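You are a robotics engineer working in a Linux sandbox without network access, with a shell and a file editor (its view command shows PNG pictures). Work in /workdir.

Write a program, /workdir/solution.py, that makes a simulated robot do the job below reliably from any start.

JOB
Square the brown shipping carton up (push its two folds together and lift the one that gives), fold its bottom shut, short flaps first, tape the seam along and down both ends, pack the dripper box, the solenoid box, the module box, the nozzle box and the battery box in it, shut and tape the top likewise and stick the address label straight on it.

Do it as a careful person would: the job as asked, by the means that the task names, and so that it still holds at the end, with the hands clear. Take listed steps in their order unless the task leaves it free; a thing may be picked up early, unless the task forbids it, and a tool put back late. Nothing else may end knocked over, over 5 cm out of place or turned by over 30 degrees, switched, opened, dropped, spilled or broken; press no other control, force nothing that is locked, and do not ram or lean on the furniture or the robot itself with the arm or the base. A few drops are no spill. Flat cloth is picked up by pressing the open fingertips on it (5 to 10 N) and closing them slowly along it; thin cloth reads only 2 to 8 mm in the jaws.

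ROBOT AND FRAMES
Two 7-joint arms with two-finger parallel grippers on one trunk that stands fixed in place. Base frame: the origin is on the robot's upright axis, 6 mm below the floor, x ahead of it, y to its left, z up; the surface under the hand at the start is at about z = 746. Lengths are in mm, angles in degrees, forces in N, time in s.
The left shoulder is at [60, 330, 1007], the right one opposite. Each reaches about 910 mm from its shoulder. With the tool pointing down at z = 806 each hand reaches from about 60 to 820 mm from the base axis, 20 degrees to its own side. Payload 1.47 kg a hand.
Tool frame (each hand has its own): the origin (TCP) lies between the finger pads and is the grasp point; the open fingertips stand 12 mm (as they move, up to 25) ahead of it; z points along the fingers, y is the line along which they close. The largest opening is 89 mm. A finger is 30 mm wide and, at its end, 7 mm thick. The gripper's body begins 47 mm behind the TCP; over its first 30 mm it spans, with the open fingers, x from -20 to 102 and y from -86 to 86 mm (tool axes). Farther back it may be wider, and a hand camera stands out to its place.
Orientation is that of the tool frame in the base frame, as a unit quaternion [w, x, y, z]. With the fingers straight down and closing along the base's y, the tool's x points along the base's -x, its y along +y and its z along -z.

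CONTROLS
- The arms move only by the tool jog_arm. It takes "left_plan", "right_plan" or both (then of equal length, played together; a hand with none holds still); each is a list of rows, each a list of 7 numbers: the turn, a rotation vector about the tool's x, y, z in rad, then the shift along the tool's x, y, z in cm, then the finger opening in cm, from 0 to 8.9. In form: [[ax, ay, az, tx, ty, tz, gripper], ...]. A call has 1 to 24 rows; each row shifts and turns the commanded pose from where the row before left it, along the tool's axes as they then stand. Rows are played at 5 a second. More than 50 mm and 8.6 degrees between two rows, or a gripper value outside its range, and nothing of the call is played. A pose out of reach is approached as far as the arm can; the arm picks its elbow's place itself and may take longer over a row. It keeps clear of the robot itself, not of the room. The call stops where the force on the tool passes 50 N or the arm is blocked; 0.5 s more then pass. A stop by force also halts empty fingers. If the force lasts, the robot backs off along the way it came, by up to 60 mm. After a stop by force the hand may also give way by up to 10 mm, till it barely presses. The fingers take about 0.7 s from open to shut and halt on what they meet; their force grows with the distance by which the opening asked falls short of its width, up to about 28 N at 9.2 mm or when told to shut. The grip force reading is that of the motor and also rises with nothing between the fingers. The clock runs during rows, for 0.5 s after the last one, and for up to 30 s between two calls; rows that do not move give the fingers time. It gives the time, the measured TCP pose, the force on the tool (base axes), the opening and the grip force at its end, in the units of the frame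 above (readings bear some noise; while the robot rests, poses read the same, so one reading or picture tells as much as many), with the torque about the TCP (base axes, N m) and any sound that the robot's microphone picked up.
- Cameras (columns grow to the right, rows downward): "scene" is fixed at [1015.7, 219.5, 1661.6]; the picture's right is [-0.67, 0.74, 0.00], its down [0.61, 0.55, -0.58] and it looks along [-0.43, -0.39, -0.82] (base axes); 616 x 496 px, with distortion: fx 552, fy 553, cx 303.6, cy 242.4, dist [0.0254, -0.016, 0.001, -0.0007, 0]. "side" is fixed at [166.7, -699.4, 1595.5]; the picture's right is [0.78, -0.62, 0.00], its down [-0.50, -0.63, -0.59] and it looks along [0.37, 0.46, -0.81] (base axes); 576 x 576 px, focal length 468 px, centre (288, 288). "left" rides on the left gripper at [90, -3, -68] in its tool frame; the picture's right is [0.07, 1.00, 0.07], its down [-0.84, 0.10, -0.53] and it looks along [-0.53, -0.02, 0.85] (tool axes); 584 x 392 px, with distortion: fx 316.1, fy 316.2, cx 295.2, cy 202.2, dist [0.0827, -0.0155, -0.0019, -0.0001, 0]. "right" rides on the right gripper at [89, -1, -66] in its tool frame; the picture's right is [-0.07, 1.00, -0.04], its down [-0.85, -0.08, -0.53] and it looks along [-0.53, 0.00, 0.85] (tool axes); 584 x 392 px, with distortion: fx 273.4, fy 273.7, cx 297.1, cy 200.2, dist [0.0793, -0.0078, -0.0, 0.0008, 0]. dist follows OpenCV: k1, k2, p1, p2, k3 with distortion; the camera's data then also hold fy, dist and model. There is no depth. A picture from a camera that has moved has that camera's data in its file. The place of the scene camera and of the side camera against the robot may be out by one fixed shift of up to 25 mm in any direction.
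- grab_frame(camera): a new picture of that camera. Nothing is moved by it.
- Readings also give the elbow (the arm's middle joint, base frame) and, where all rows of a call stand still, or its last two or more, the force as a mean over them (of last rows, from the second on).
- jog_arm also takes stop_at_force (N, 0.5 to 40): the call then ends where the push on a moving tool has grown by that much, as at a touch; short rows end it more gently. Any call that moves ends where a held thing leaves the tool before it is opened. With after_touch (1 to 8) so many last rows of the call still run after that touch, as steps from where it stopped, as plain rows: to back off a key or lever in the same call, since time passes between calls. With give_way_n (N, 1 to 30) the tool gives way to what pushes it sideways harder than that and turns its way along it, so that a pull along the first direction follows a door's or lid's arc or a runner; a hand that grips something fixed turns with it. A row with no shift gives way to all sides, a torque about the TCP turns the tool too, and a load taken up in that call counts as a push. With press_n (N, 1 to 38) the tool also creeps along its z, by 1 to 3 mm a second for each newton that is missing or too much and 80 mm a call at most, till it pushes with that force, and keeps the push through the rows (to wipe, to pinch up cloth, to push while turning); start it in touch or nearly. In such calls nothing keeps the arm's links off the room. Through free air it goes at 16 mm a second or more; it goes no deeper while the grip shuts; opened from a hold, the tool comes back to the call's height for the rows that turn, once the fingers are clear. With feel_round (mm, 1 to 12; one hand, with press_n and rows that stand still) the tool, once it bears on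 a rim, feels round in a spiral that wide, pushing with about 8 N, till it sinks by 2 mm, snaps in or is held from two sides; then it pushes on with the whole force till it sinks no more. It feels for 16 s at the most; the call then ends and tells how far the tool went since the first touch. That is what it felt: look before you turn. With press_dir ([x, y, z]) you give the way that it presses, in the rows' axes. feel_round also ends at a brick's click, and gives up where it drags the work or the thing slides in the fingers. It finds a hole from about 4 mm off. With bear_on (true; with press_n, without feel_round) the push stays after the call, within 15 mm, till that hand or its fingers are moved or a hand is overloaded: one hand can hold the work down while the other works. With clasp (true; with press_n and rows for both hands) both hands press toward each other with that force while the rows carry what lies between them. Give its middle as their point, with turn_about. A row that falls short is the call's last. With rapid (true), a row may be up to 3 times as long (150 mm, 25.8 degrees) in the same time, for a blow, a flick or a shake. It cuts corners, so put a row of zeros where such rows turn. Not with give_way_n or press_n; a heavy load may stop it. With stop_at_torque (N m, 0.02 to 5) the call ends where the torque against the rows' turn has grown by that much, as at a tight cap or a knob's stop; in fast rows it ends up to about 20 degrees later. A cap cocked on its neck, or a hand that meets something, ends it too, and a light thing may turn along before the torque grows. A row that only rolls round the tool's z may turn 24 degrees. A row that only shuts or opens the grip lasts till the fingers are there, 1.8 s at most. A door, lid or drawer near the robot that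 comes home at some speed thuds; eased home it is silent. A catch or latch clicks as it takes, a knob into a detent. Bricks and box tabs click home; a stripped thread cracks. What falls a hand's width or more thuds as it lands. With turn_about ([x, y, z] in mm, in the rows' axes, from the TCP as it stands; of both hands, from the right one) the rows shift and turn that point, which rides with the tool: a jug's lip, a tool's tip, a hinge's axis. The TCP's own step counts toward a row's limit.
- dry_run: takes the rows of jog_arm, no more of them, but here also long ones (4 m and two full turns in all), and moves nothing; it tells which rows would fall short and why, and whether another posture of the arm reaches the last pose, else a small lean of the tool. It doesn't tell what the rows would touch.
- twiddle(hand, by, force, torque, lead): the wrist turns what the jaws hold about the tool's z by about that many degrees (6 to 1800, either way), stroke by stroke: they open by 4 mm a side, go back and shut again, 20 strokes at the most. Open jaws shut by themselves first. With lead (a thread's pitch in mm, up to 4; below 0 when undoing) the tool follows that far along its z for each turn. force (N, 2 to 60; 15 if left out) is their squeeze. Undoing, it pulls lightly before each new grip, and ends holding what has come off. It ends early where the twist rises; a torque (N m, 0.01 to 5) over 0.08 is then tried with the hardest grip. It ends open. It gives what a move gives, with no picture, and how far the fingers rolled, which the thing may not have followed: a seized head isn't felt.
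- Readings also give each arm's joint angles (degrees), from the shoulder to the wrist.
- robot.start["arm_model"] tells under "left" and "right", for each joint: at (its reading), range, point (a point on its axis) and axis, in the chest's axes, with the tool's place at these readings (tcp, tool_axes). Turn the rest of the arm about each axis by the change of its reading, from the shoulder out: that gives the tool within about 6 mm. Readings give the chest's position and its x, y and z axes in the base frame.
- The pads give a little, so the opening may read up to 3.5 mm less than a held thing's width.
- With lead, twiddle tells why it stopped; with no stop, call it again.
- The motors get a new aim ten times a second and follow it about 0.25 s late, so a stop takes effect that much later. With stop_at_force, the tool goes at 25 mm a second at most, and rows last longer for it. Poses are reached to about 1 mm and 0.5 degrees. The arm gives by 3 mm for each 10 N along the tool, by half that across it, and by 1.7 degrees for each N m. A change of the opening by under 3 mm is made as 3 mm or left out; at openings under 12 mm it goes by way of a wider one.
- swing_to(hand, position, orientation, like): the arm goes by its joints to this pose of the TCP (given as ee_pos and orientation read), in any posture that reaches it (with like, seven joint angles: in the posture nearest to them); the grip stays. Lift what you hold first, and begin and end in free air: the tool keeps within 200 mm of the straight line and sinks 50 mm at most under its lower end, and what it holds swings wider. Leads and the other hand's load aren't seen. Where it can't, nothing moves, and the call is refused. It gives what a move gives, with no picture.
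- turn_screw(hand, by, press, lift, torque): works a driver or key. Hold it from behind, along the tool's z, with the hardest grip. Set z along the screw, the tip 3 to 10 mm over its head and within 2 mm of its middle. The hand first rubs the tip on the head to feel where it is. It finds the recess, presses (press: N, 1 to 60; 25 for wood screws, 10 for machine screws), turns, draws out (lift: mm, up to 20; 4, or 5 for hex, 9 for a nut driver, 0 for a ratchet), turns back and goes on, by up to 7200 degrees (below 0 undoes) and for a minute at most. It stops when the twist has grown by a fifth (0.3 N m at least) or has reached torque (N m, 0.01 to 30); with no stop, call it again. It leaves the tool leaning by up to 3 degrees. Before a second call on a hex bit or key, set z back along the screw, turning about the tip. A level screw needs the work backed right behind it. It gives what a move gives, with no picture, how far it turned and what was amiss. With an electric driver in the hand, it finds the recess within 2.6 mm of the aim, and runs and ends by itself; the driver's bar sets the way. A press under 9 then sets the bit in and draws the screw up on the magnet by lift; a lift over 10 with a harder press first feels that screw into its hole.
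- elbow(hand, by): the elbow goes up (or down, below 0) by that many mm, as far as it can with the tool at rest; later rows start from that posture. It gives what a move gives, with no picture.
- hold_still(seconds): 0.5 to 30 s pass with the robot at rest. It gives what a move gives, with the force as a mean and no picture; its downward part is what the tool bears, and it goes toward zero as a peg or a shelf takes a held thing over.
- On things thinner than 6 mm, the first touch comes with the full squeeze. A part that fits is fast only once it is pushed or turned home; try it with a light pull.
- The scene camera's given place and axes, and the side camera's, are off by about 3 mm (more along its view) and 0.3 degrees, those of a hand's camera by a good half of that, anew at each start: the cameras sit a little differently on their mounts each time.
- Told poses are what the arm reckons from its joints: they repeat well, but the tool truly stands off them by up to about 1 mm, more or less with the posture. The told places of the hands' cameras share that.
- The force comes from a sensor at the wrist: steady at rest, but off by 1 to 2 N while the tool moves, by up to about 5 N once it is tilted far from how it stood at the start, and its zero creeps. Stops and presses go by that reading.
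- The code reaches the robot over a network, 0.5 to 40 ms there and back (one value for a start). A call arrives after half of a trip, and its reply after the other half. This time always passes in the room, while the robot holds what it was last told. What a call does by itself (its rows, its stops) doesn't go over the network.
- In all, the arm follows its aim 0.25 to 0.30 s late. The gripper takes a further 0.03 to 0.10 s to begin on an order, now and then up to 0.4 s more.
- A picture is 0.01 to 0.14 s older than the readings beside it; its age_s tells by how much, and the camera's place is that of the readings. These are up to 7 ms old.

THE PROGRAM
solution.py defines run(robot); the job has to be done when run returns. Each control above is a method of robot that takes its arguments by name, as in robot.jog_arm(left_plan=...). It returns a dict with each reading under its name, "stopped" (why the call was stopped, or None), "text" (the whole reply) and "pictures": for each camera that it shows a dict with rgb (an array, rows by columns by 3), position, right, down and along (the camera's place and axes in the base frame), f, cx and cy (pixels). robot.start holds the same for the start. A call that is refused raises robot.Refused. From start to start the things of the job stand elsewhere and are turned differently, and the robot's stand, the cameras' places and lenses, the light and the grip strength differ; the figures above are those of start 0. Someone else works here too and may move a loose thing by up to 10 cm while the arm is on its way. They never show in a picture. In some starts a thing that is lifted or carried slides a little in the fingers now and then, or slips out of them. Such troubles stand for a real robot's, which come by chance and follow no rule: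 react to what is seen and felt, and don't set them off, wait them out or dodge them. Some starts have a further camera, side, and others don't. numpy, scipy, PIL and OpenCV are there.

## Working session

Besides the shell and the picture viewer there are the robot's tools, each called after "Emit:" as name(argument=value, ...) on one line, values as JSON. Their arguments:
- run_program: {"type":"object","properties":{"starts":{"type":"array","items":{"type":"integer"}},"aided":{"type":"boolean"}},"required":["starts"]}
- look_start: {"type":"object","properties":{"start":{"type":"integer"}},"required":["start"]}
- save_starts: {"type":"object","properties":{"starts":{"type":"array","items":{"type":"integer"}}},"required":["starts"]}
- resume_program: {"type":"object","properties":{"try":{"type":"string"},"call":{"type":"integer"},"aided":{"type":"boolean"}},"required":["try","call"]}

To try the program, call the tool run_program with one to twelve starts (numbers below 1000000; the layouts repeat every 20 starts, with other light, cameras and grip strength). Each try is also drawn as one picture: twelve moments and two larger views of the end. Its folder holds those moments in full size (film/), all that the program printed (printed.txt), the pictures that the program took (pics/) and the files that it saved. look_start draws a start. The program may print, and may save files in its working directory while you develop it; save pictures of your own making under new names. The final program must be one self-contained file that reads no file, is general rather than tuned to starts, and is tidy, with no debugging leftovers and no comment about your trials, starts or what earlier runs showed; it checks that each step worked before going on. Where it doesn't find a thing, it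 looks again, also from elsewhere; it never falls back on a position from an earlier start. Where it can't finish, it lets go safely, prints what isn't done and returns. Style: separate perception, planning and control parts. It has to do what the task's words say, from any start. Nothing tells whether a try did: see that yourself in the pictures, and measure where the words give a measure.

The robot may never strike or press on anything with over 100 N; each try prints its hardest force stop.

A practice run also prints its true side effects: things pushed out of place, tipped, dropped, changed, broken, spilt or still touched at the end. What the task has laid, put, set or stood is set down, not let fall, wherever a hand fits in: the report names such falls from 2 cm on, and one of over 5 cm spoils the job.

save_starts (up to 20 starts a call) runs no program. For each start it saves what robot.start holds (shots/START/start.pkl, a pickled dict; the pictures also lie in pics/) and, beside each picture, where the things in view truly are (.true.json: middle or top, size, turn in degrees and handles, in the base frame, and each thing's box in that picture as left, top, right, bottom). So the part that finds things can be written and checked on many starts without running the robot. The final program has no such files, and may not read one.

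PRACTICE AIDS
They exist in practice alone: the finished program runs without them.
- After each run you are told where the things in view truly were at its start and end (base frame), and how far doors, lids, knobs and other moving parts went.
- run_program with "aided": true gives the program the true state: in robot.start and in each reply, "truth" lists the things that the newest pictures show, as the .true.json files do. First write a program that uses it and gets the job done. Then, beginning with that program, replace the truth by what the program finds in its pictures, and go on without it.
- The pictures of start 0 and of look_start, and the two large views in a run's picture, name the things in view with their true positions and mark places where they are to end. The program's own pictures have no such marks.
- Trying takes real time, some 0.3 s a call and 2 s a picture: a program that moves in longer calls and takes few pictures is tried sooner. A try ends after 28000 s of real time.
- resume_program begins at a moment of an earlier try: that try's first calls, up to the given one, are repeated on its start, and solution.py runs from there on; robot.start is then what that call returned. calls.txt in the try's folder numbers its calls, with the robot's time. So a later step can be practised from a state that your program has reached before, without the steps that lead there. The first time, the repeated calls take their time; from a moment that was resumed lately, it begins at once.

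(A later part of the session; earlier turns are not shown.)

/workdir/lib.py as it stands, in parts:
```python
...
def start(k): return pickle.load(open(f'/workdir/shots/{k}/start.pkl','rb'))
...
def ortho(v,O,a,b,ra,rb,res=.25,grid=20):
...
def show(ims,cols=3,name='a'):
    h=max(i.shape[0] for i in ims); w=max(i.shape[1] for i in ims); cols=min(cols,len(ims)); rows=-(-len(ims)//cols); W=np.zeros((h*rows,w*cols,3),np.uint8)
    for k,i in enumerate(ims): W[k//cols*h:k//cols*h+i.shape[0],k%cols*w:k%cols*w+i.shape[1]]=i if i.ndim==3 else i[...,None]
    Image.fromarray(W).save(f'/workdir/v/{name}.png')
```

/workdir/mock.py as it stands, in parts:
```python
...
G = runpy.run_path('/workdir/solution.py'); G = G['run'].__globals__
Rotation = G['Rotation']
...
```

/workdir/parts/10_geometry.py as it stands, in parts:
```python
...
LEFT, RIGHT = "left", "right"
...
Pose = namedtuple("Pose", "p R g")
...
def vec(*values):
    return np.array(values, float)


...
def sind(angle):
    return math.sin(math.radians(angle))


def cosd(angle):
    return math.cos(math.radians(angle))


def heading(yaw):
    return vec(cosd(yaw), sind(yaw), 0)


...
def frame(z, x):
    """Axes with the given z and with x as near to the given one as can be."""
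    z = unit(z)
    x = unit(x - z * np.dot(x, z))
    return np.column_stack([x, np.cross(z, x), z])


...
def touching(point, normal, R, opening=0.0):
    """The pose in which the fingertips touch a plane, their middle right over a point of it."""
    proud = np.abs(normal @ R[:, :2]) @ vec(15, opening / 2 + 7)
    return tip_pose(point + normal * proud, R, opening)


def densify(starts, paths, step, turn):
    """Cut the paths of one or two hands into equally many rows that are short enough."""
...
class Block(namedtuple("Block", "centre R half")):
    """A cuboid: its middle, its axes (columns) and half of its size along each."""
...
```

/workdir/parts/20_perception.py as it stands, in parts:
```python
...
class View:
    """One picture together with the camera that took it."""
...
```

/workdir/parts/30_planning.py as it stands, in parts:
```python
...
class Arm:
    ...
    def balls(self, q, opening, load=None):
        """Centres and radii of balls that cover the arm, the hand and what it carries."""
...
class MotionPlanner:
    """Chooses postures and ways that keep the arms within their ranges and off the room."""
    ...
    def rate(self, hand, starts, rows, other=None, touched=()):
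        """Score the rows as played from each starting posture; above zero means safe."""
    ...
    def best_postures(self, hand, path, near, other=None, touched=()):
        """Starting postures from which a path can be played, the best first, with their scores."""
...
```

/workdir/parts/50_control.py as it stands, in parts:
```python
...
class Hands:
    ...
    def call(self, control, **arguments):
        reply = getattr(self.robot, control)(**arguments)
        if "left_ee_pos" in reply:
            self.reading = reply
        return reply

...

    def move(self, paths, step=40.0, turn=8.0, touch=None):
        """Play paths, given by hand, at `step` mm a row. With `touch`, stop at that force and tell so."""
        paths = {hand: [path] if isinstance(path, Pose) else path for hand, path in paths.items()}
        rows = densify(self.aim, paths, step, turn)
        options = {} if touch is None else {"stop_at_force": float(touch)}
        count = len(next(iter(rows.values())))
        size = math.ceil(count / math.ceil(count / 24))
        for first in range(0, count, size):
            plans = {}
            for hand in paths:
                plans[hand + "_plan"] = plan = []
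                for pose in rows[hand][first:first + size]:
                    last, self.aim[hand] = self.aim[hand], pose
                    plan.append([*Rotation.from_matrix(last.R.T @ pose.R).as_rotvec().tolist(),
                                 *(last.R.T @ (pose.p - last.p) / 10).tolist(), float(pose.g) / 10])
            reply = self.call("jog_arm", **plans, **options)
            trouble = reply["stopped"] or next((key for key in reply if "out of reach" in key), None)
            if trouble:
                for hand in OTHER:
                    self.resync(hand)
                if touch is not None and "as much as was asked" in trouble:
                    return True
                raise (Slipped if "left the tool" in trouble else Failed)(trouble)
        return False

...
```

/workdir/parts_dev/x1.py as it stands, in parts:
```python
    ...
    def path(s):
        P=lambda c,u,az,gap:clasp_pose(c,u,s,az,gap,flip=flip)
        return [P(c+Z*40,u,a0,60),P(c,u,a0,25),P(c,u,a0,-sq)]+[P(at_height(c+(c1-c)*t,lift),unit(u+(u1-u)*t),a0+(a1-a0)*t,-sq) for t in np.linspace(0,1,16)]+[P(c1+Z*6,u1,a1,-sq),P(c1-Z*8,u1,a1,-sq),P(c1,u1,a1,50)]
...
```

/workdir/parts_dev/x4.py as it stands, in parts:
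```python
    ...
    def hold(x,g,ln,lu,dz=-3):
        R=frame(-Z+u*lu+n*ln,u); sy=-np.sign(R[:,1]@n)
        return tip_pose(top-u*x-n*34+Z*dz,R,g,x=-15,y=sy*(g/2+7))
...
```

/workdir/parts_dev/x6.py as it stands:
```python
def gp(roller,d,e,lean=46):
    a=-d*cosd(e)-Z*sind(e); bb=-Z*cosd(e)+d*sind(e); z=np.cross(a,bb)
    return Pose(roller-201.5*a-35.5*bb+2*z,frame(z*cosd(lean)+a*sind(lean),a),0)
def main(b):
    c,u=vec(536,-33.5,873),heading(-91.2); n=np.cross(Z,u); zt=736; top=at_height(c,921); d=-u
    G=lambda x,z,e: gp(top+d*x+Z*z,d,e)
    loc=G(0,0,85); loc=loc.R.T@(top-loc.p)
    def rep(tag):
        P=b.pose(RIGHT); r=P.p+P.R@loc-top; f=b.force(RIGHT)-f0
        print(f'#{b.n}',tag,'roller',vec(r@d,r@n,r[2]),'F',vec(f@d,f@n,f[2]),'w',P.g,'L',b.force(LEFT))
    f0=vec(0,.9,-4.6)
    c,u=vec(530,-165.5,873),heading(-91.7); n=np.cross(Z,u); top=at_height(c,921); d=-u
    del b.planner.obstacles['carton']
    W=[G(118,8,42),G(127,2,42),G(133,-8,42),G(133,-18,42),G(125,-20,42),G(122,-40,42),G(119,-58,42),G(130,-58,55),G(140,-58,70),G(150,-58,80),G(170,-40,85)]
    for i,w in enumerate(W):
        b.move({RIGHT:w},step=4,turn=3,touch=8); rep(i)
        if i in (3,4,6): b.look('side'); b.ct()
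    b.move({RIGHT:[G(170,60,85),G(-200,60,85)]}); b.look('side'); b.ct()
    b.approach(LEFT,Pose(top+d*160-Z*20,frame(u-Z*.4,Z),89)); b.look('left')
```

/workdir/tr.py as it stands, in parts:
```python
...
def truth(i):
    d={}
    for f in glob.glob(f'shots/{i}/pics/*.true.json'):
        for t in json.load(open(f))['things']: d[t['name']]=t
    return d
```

View /workdir/v/a.png

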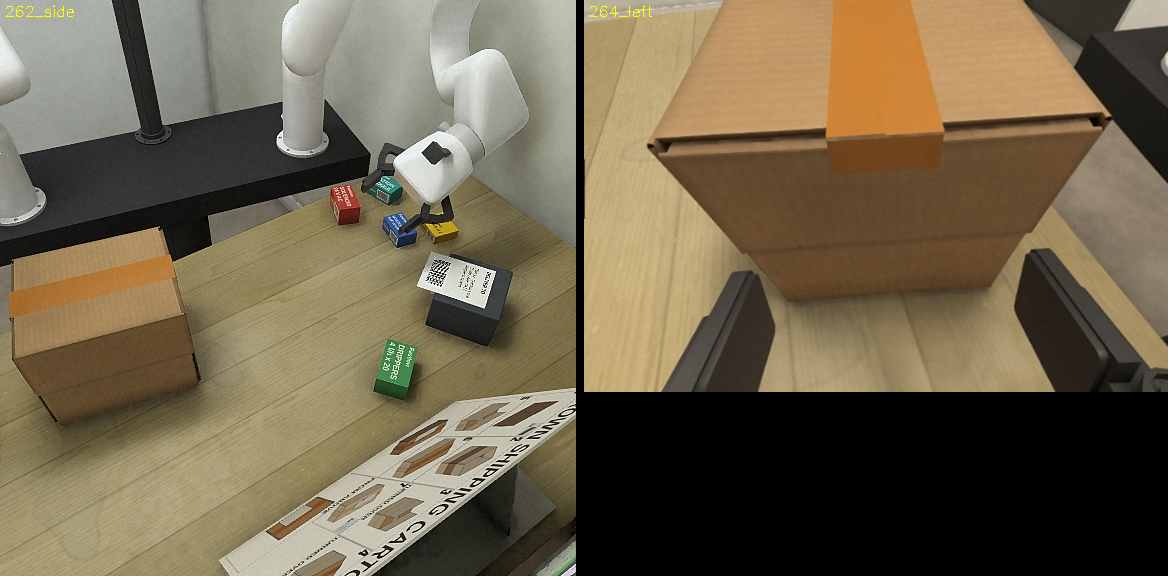

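```bash
cd /workdir && python3 - <<'E'
s=open('/workdir/parts/50_control.py').read()
i=s.index("            plans = {}\n"); j=s.index("            trouble = reply")
s=s[:i]+'''            part = {hand: [self.aim[hand]] + rows[hand][first:first + size] for hand in paths}
            plans = {hand + "_plan": list(map(self.row, poses, poses[1:])) for hand, poses in part.items()}
            reply = self.call("jog_arm", **plans, **options)
            self.aim.update({hand: poses[-1] for hand, poses in part.items()})
'''+s[j:]
s=s.replace('''    def move(self''','''    @staticmethod
    def row(start, goal):
        twist = Rotation.from_matrix(start.R.T @ goal.R).as_rotvec()
        return [*twist.tolist(), *(start.R.T @ (goal.p - start.p) / 10).tolist(), float(goal.g) / 10]

    def move(self''')
open('/workdir/parts/50_control.py','w').write(s)
s=open('/workdir/parts_dev/x6.py').read()
s=s.replace("    del b.planner.obstacles['carton']\n","    del b.planner.obstacles['carton']; b.aim[RIGHT]=G(110,8,42)\n")
s=s.replace("G(130,-58,55),G(140,-58,70),G(150,-58,80),G(170,-40,85)]","G(130,-60,42),G(130,-70,42),G(130,-80,42),G(130,-90,42),G(140,-90,42),G(150,-80,42),G(150,-60,42),G(150,-40,42),G(150,-20,42),G(160,0,42),G(170,20,42)]")
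open('/workdir/parts_dev/x6.py','w').write(s)
E
./b x6 027_start36 199 && python3 mock.py | cut -c1-170 | tail -22 | grep -v carton | tail -3
```

```text
#219 16 roller [158.3  -0.7   0.4] F [-0.9  0.   4.6] w 0.0 L [0. 0. 0.]
#220 17 roller [168.5  -0.6  20.3] F [-0.9  0.   4.6] w 0.0 L [0. 0. 0.]
#224 end, real 0s cpu 1s
```

Emit:
resume_program(try="027_start36", call=199, aided=true)

```text
start 36: the program ran to its end; ended at 393 s after 26 calls; force stops 0; side effects: pk gun is still touched; picture: runs/029_start36/film.png
truly, at the start (base frame, mm): brown shipping carton middle [498.0, 73.0, 738.0], turned -96.0 degrees; dripper box middle [722.0, 221.0, 756.0], turned -41.0 degrees; brown shipping carton inside top [459.0, 77.0, 830.0], turned -96.0 degrees; solenoid box middle [326.0, 317.0, 758.0], turned -10.0 degrees; module box middle [300.0, 423.0, 753.0], turned 23.0 degrees; nozzle box middle [335.0, 224.0, 751.0], turned 76.0 degrees; battery box middle [548.0, 241.0, 747.0], turned 17.0 degrees; address label middle [627.0, 381.0, 811.0], turned -47.0 degrees; brown shipping carton back wall middle [480.0, -106.0, 748.0], turned to 178.0 degrees (shut 90.0, open 0.0); brown shipping carton left wall middle [500.0, 93.0, 745.0], turned to 2.0 degrees (shut 90.0, open 0.0); brown shipping carton back bottom flap middle [389.0, -96.0, 748.0], turned to 0.0 degrees (shut 90.0, open 0.0); brown shipping carton left bottom flap middle [413.0, 102.0, 745.0], turned to 0.0 degrees (shut 90.0, open 0.0); brown shipping carton front bottom flap middle [408.0, 83.0, 738.0], turned to 0.0 degrees (shut 90.0, open 0.0); brown shipping carton right wall middle [478.0, -126.0, 741.0], turned to 2.0 degrees (shut 90.0, open 0.0); brown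 shipping carton right bottom flap middle [391.0, -117.0, 741.0], turned to -0.0 degrees (shut 90.0, open 0.0); brown shipping carton back top flap middle [571.0, -115.0, 748.0], turned to 0.0 degrees (shut 90.0, open 0.0)
truly, at the end (base frame, mm): brown shipping carton middle [438.0, -171.0, 873.0], turned -92.0 degrees; dripper box middle [722.0, 221.0, 756.0], turned -41.0 degrees; brown shipping carton inside top [530.0, -174.0, 912.0], turned -92.0 degrees; solenoid box middle [326.0, 317.0, 758.0], turned -10.0 degrees; module box middle [300.0, 423.0, 753.0], turned 23.0 degrees; nozzle box middle [429.0, 390.0, 751.0], turned 0.0 degrees; battery box middle [449.0, 470.0, 747.0], turned 0.0 degrees; address label middle [627.0, 381.0, 811.0], turned -47.0 degrees; brown shipping carton left wall middle [533.0, -62.0, 873.0], turned to 89.7 degrees (shut 90.0, open 0.0); red tape gun middle [523.0, -407.0, 1121.0], turned -95.0 degrees; brown shipping carton left bottom flap middle [532.0, -108.0, 915.0], turned to 89.7 degrees (shut 90.0, open 0.0); brown shipping carton left top flap middle [533.0, -62.0, 785.0], turned to 0.0 degrees (shut 90.0, open 0.0); brown shipping carton front bottom flap middle [484.0, -172.0, 919.0], turned to 89.3 degrees (shut 90.0, open 0.0); brown shipping carton back bottom flap middle [576.0, -176.0, 919.0], turned to 89.3 degrees (shut 90.0, open 0.0); brown shipping carton back wall middle [621.0, -177.0, 873.0], turned to 90.3 degrees (shut 90.0, open 0.0); brown shipping carton front top flap middle [438.0, -171.0, 781.0], turned to 0.0 degrees (shut 90.0, open 0.0)
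truly, parts that move: brown shipping carton back wall turns from 90 (shut) to 0 (open) degrees: 178 at the start, 90.3 to 178 on the way, 90.3 at the end; brown shipping carton left wall turns from 90 (shut) to 0 (open) degrees: 2 at the start, 2 to 89.7 on the way, 89.7 at the end; brown shipping carton back bottom flap turns from 90 (shut) to 0 (open) degrees: 0 at the start, 0 to 89.3 on the way, 89.3 at the end; brown shipping carton left bottom flap turns from 90 (shut) to 0 (open) degrees: 0 at the start, 0 to 89.7 on the way, 89.7 at the end; brown shipping carton front bottom flap turns from 90 (shut) to 0 (open) degrees: 0 at the start, 0 to 89.3 on the way, 89.3 at the end; brown shipping carton right wall turns from 90 (shut) to 0 (open) degrees: 2 at the start, 2 to 89.7 on the way, 89.7 at the end; brown shipping carton right bottom flap turns from 90 (shut) to 0 (open) degrees: -0 at the start, -0 to 89.7 on the way, 89.7 at the end; brown shipping carton back top flap turns from 90 (shut) to 0 (open) degrees: 0 at the start, 0 to 0 on the way, 0 at the end
#200 0 roller [120.5   0.2   3.4] F [ 0.1 -0.3  0.7] w 22.1 L [1.  1.1 0.6]
#201 1 roller [128.   -1.   -0.3] F [-0.  -0.6  0.6] w 22.1 L [1.1 1.1 0.6]
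#202 2 roller [133.   -0.2  -8.6] F [ 0.3 -0.3  0.8] w 22.1 L [1.1 1.  0.6]
#203 3 roller [133.7   0.1 -18.5] F [-0.1 -0.4  0.5] w 22.1 L [1.1 1.1 0.6]
#204   carton [438.0, -162.0, 873.0] -92.0 90 bbf=89 fbf=89 lbf=90 lw=90
#205 4 roller [125.1  -0.4 -20.9] F [-0.  -0.6  0.7] w 22.1 L [1.1 1.1 0.7]
#206   carton [438.0, -165.0, 873.0] -92.0 90 bbf=89 fbf=89 lbf=90 lw=90
#207 5 roller [122.1  -0.1 -40.4] F [ 0.3 -0.6  0.5] w 22.1 L [1.2 1.1 0.6]
#208 6 roller [118.9  -0.9 -57.7] F [ 0.1 -0.7  1.2] w 22.1 L [1.2 1.1 0.6]
#209   carton [438.0, -171.0, 873.0] -92.0 90 bbf=89 fbf=89 lbf=90 lw=90
#210 7 roller [129.7  -0.5 -60. ] F [-0.1 -0.4  0.4] w 22.1 L [1.1 1.  0.7]
#211 8 roller [129.9   0.1 -69.9] F [ 0.2 -0.6  0.4] w 22.1 L [1.  1.  0.6]
#212 9 roller [129.9  -0.5 -80.6] F [-0.2 -0.5  0.7] w 22.1 L [1.1 1.  0.6]
#213 10 roller [130.3  -0.5 -89.9] F [-0.1 -0.8  0.4] w 22.1 L [1.1 1.  0.6]
#214 11 roller [140.4  -0.5 -90.2] F [ 0.2 -0.7  0.5] w 22.1 L [1.  1.  0.6]
#215 12 roller [149.8  -0.3 -79.9] F [ 0.1 -0.1  0.3] w 22.1 L [1.  1.1 0.6]
#216 13 roller [150.1  -0.  -59.7] F [-0.  -0.3  0.6] w 22.1 L [1.1 1.1 0.6]
#217 14 roller [149.9   0.6 -39.4] F [ 0.1 -0.4  0.3] w 22.1 L [1.1 1.1 0.5]
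#218 15 roller [150.3   1.  -19.5] F [-0.4 -0.5  0.5] w 22.1 L [1.1 1.1 0.6]
#219 16 roller [159.5   1.2   1.1] F [-0.3 -0.4  0. ] w 22.1 L [1.1 0.9 0.7]
#220 17 roller [169.5   1.4  21.3] F [-0.3 -0.5  0.3] w 22.1 L [1.  1.1 0.7]
#221 {'heard': 'snap'}
#222   carton [438.0, -171.0, 873.0] -92.0 90 bbf=89 fbf=89 lw=90 rbf=90 rw=90
#225 end, real 41s cpu 1s
```

```bash
cd /workdir && ./m 2 1 . 1
```

```text
(no output)
```

View /workdir/v/a.png

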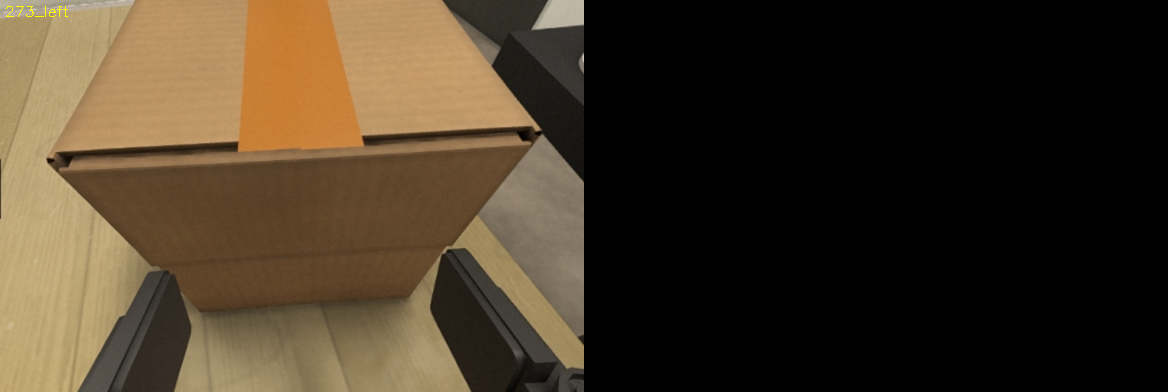

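```bash
cd /workdir
cat tr.py; cat > /tmp/g.py <<'E'
import sys; sys.path.insert(0,'/workdir')
from lib import *
from tr import truth
ims=[]
for k in range(20):
    s=start(k); T=truth(k); 
    if k==0: print(T.keys())
    c=[t for n,t in T.items() if n.endswith('carton')][0]; zt=c['centre'][2]-2
    res=4
    o=[ortho(View(s['pictures'][n]),vec(0,0,zt),-Y,-X,(-700,900),(-1100,-100),res,0) for n in ('scene','side')]
    sat=[cv2.cvtColor(i,cv2.COLOR_RGB2HSV)[...,1]*(i.sum(2)>0).astype(float)+(i.sum(2)>0) for i in o]
    im=np.where((cv2.blur(sat[0],(9,9))>cv2.blur(sat[1],(9,9))*.8)[...,None],o[0],o[1]).copy()
    px=lambda p:np.round(np.stack([(700-p[...,1])/res,(1100-p[...,0])/res],-1)).astype(np.int32)
    def rect(c,yaw,a,b,col): cv2.polylines(im,[px(np.array([vec(*c)+heading(yaw)*a*i+heading(yaw+90)*b*j for i,j in ((-1,-1),(1,-1),(1,1),(-1,1))]))],True,col,1)
    for n,t in T.items():
        if n.endswith('box') or 'gun' in n or 'label' in n: rect(t['centre'],t['yaw'],t['size'][0]/2,t['size'][1]/2,(255,255,0))
    rect(vec(*c['centre'])+heading(c['yaw'])*90,c['yaw'],200,136,(255,0,255))
    rect((540,-170,0),-62,114,94,(0,255,255)); cv2.putText(im,str(k),(4,16),0,.6,(255,255,255),2)
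    ims.append(im)
show(ims,4)
E
python3 /tmp/g.py
```

```text
import json,glob
def truth(i):
    d={}
    for f in glob.glob(f'shots/{i}/pics/*.true.json'):
        for t in json.load(open(f))['things']: d[t['name']]=t
    return d
dict_keys(['brown shipping carton', 'dripper box', 'brown shipping carton inside', 'solenoid box', 'module box', 'nozzle box', 'battery box', 'address label', 'brown shipping carton left bottom flap', 'brown shipping carton front bottom flap', 'brown shipping carton left wall', 'brown shipping carton back bottom flap', 'brown shipping carton back wall', 'brown shipping carton right bottom flap', 'brown shipping carton left top flap', 'brown shipping carton front top flap'])
```

View /workdir/v/a.png

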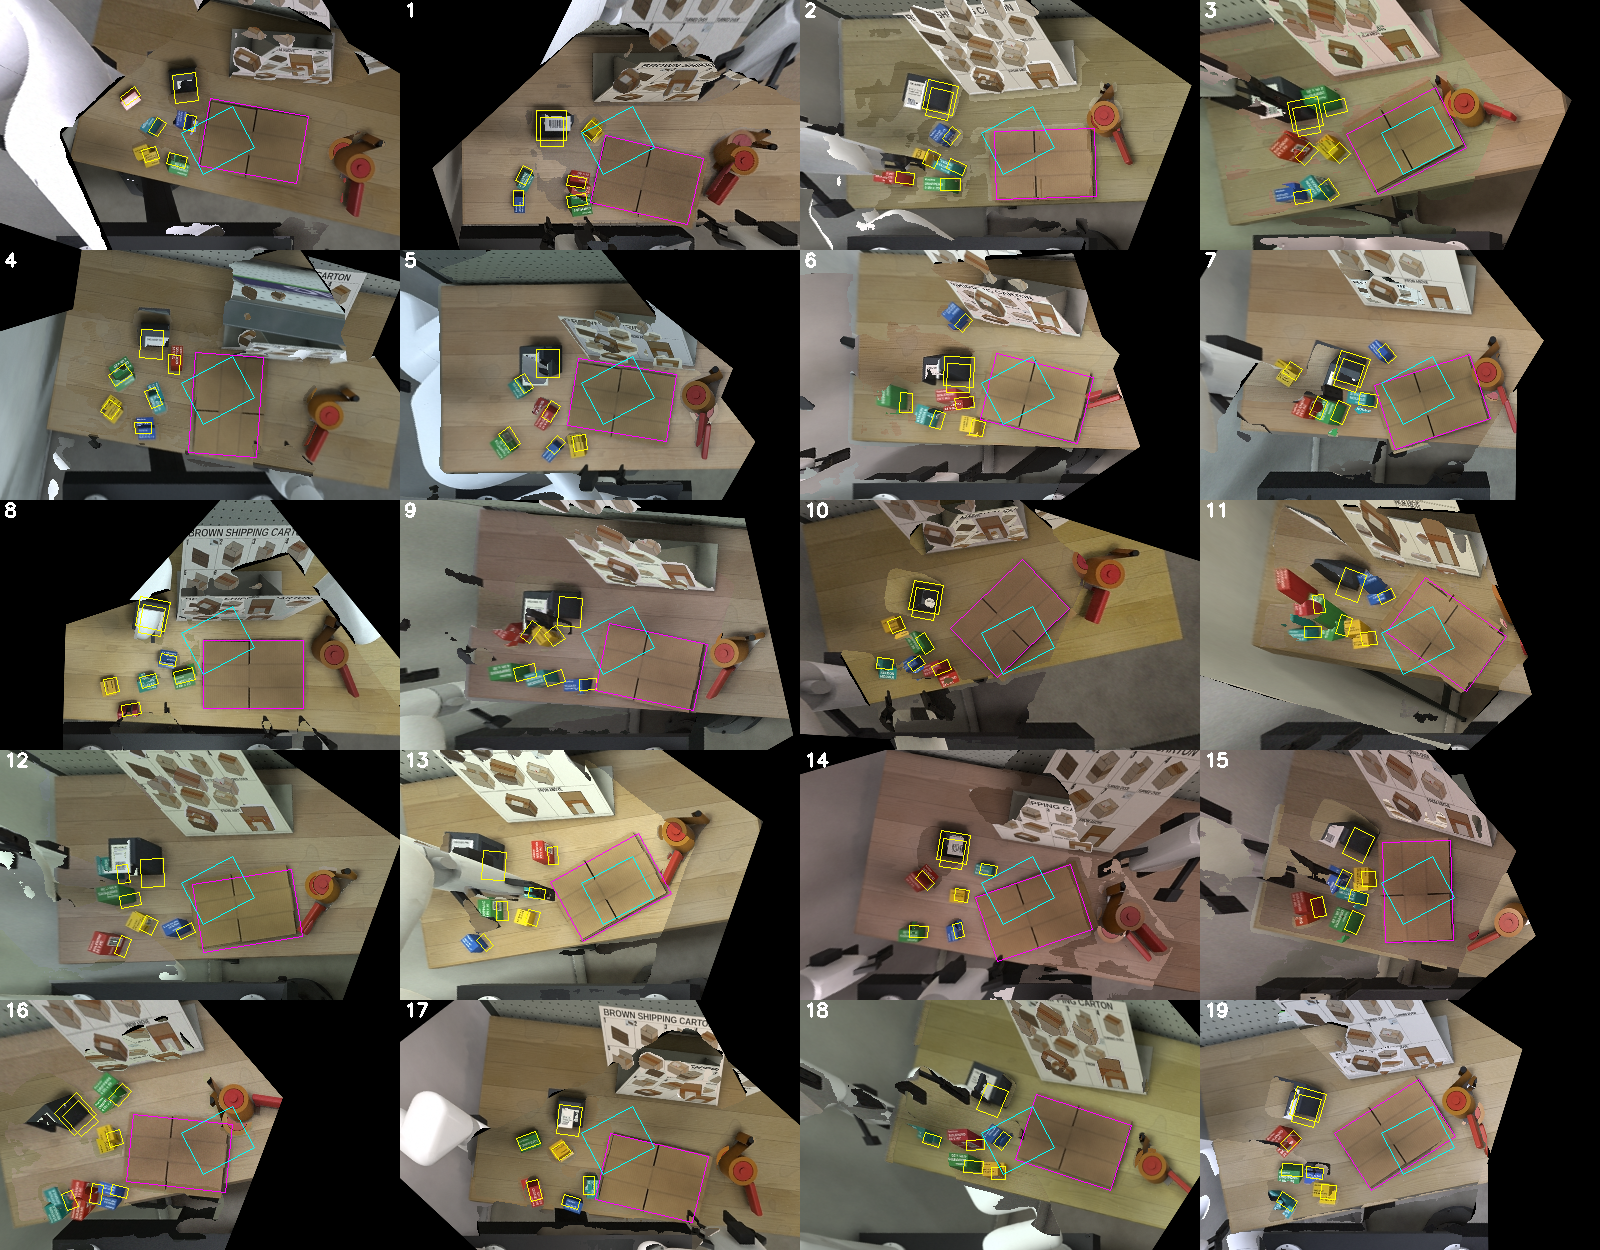

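```bash
cd /workdir && cp v/a.png v/layouts.png
cat > /tmp/g.py <<'E'
import sys; sys.path.insert(0,'/workdir')
from lib import *
P=MotionPlanner(start(16)); zt=740
P.obstacles['bench']=Block(vec(0,0,zt-500),np.eye(3),vec(2000,2000,500))
P.obstacles['wall']=Block(vec(0,1020,0),np.eye(3),vec(2000,500,2000))
def gp(roller,d,e,lean=46):
    a=-d*cosd(e)-Z*sind(e); b=-Z*cosd(e)+d*sind(e); z=np.cross(a,b)
    return Pose(roller-190*a-36*b,frame(z*cosd(lean)+a*sind(lean),a),22)
print('yaw -45 -55 -65 -75 -85 -95 -105')
for cx in (420,480,540,600):
  for cy in (-60,-120,-180,-240,-300):
        row=[]
        for yaw in (-45,-55,-65,-75,-85,-95,-105):
            u=heading(yaw); d=-u; n=np.cross(Z,u); sc=[]
            for h in (185,99):
                c=vec(cx,cy,zt+h)
                W=[gp(c+d*x+Z*z,d,e) for x,z,e in [(-160,-55,85),(-126,-55,85),(-126,12,85),(20,12,85),(110,12,44),(132,0,44),(126,-55,44)]]
                q,s=P.best_postures(RIGHT,W,np.zeros(7)); best=-1
                if len(s):
                    best=0
                    R=frame((u*cosd(33)-n*sind(33))*sind(55)-Z*cosd(55),Z)
                    for i in np.argsort(-s)[:3]:
                        tr=P.rate(RIGHT,q[i:i+1],densify({RIGHT:W[0]},{RIGHT:W},30,7)[RIGHT])[1][0]
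                        cc,rr=P.arms[RIGHT].balls(tr[-8::2],22)
                        q2,s2=P.best_postures(LEFT,[touching(c+d*80+n*65,Z,R)],np.zeros(7),(cc.reshape(-1,3),np.tile(rr,len(cc))))
                        if len(s2): best=max(best,min(s[i],s2.max()))
                sc.append(best)
            row.append('%3d/%3d'%tuple(sc))
        print(cx,'%4d'%cy,' '.join(row))
E
time python3 /tmp/g.py
```

```text
yaw -45 -55 -65 -75 -85 -95 -105
420  -60  -1/ -1  -1/ -1   9/  5  23/ 19   0/  1  -1/  0  -1/ -1
420 -120  -1/ -1  -1/ -1   8/ 14  26/ 23  29/ 18  15/ 11   4/ 12
420 -180  -1/ -1  -1/ -1  11/ 15  29/ 24  32/ 17  28/ 10  25/  6
420 -240   8/  4  -1/ -1   3/ -1  17/ 14  30/ 19  28/ 12   6/  0
420 -300   0/ -1   9/  3  -1/ -1  -1/ -1  16/ 13  27/ 16   0/  0
480  -60   3/ -1  14/ 13  13/ 19  23/ 17   0/  4  -1/ -1  -1/ -1
480 -120  -1/ -1   9/ 12  26/ 24  33/ 41  29/ 31  23/ 21  -1/  0
480 -180  -1/ -1  -1/ -1  14/ 17  31/ 34  41/ 33  26/ 25   0/  0
480 -240  15/ 13   3/  3   1/  1  18/ 20  35/ 35  12/ 16   0/  0
480 -300   1/ -1  18/ 15  -1/ -1   5/  3  20/ 23   0/  0   0/  0
540  -60  -1/ -1   8/ -1  22/ 26  15/ 14   7/  0  -1/ -1  -1/ -1
540 -120  -1/ -1   4/ -1  22/ 23  32/ 27  37/ 30   0/  0  -1/ -1
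540 -180   7/  0  -1/ -1   8/ 15  30/ 36  29/ 32   0/  0   0/  0
540 -240  17/ 16   2/ -1  -1/  0  18/ 23  15/ 20   0/  0   0/  0
540 -300  15/ 11  16/  7  -1/ -1   5/  7   0/  0   0/  0   0/  0
600  -60  -1/ -1   4/  7  28/ 31  23/ 18  -1/  0  -1/ -1  -1/ -1
600 -120  -1/ -1  -1/ -1  13/ 17  26/ 27   0/  0  -1/ -1  -1/ -1
600 -180   4/ -1  -1/ -1   3/ 10  23/ 18   0/  0   0/  0  -1/ -1
600 -240  32/ 20   1/ -1  -1/ -1  13/ 15   0/  0   0/  0   0/  0
600 -300  18/ 12  -1/ -1  -1/  4   0/  0   0/  0   0/  0   0/  0
real	0m43.075s
user	0m41.929s
sys	0m0.533s
```

```bash
cd /workdir && ls && wc -l parts/* parts_dev/*
```

```text
__pycache__
b
lib.py
m
mock.py
mont.py
ortho.py
p
parts
parts_dev
pics
runs
shots
solution.py
src
start0
tr.py
v
  138 parts/10_geometry.py
   39 parts/20_perception.py
  165 parts/30_planning.py
  142 parts/50_control.py
  106 parts_dev/dev.py
   57 parts_dev/x1.py
   10 parts_dev/x2.py
   17 parts_dev/x3.py
   25 parts_dev/x4.py
   18 parts_dev/x5.py
   19 parts_dev/x6.py
  736 total
```

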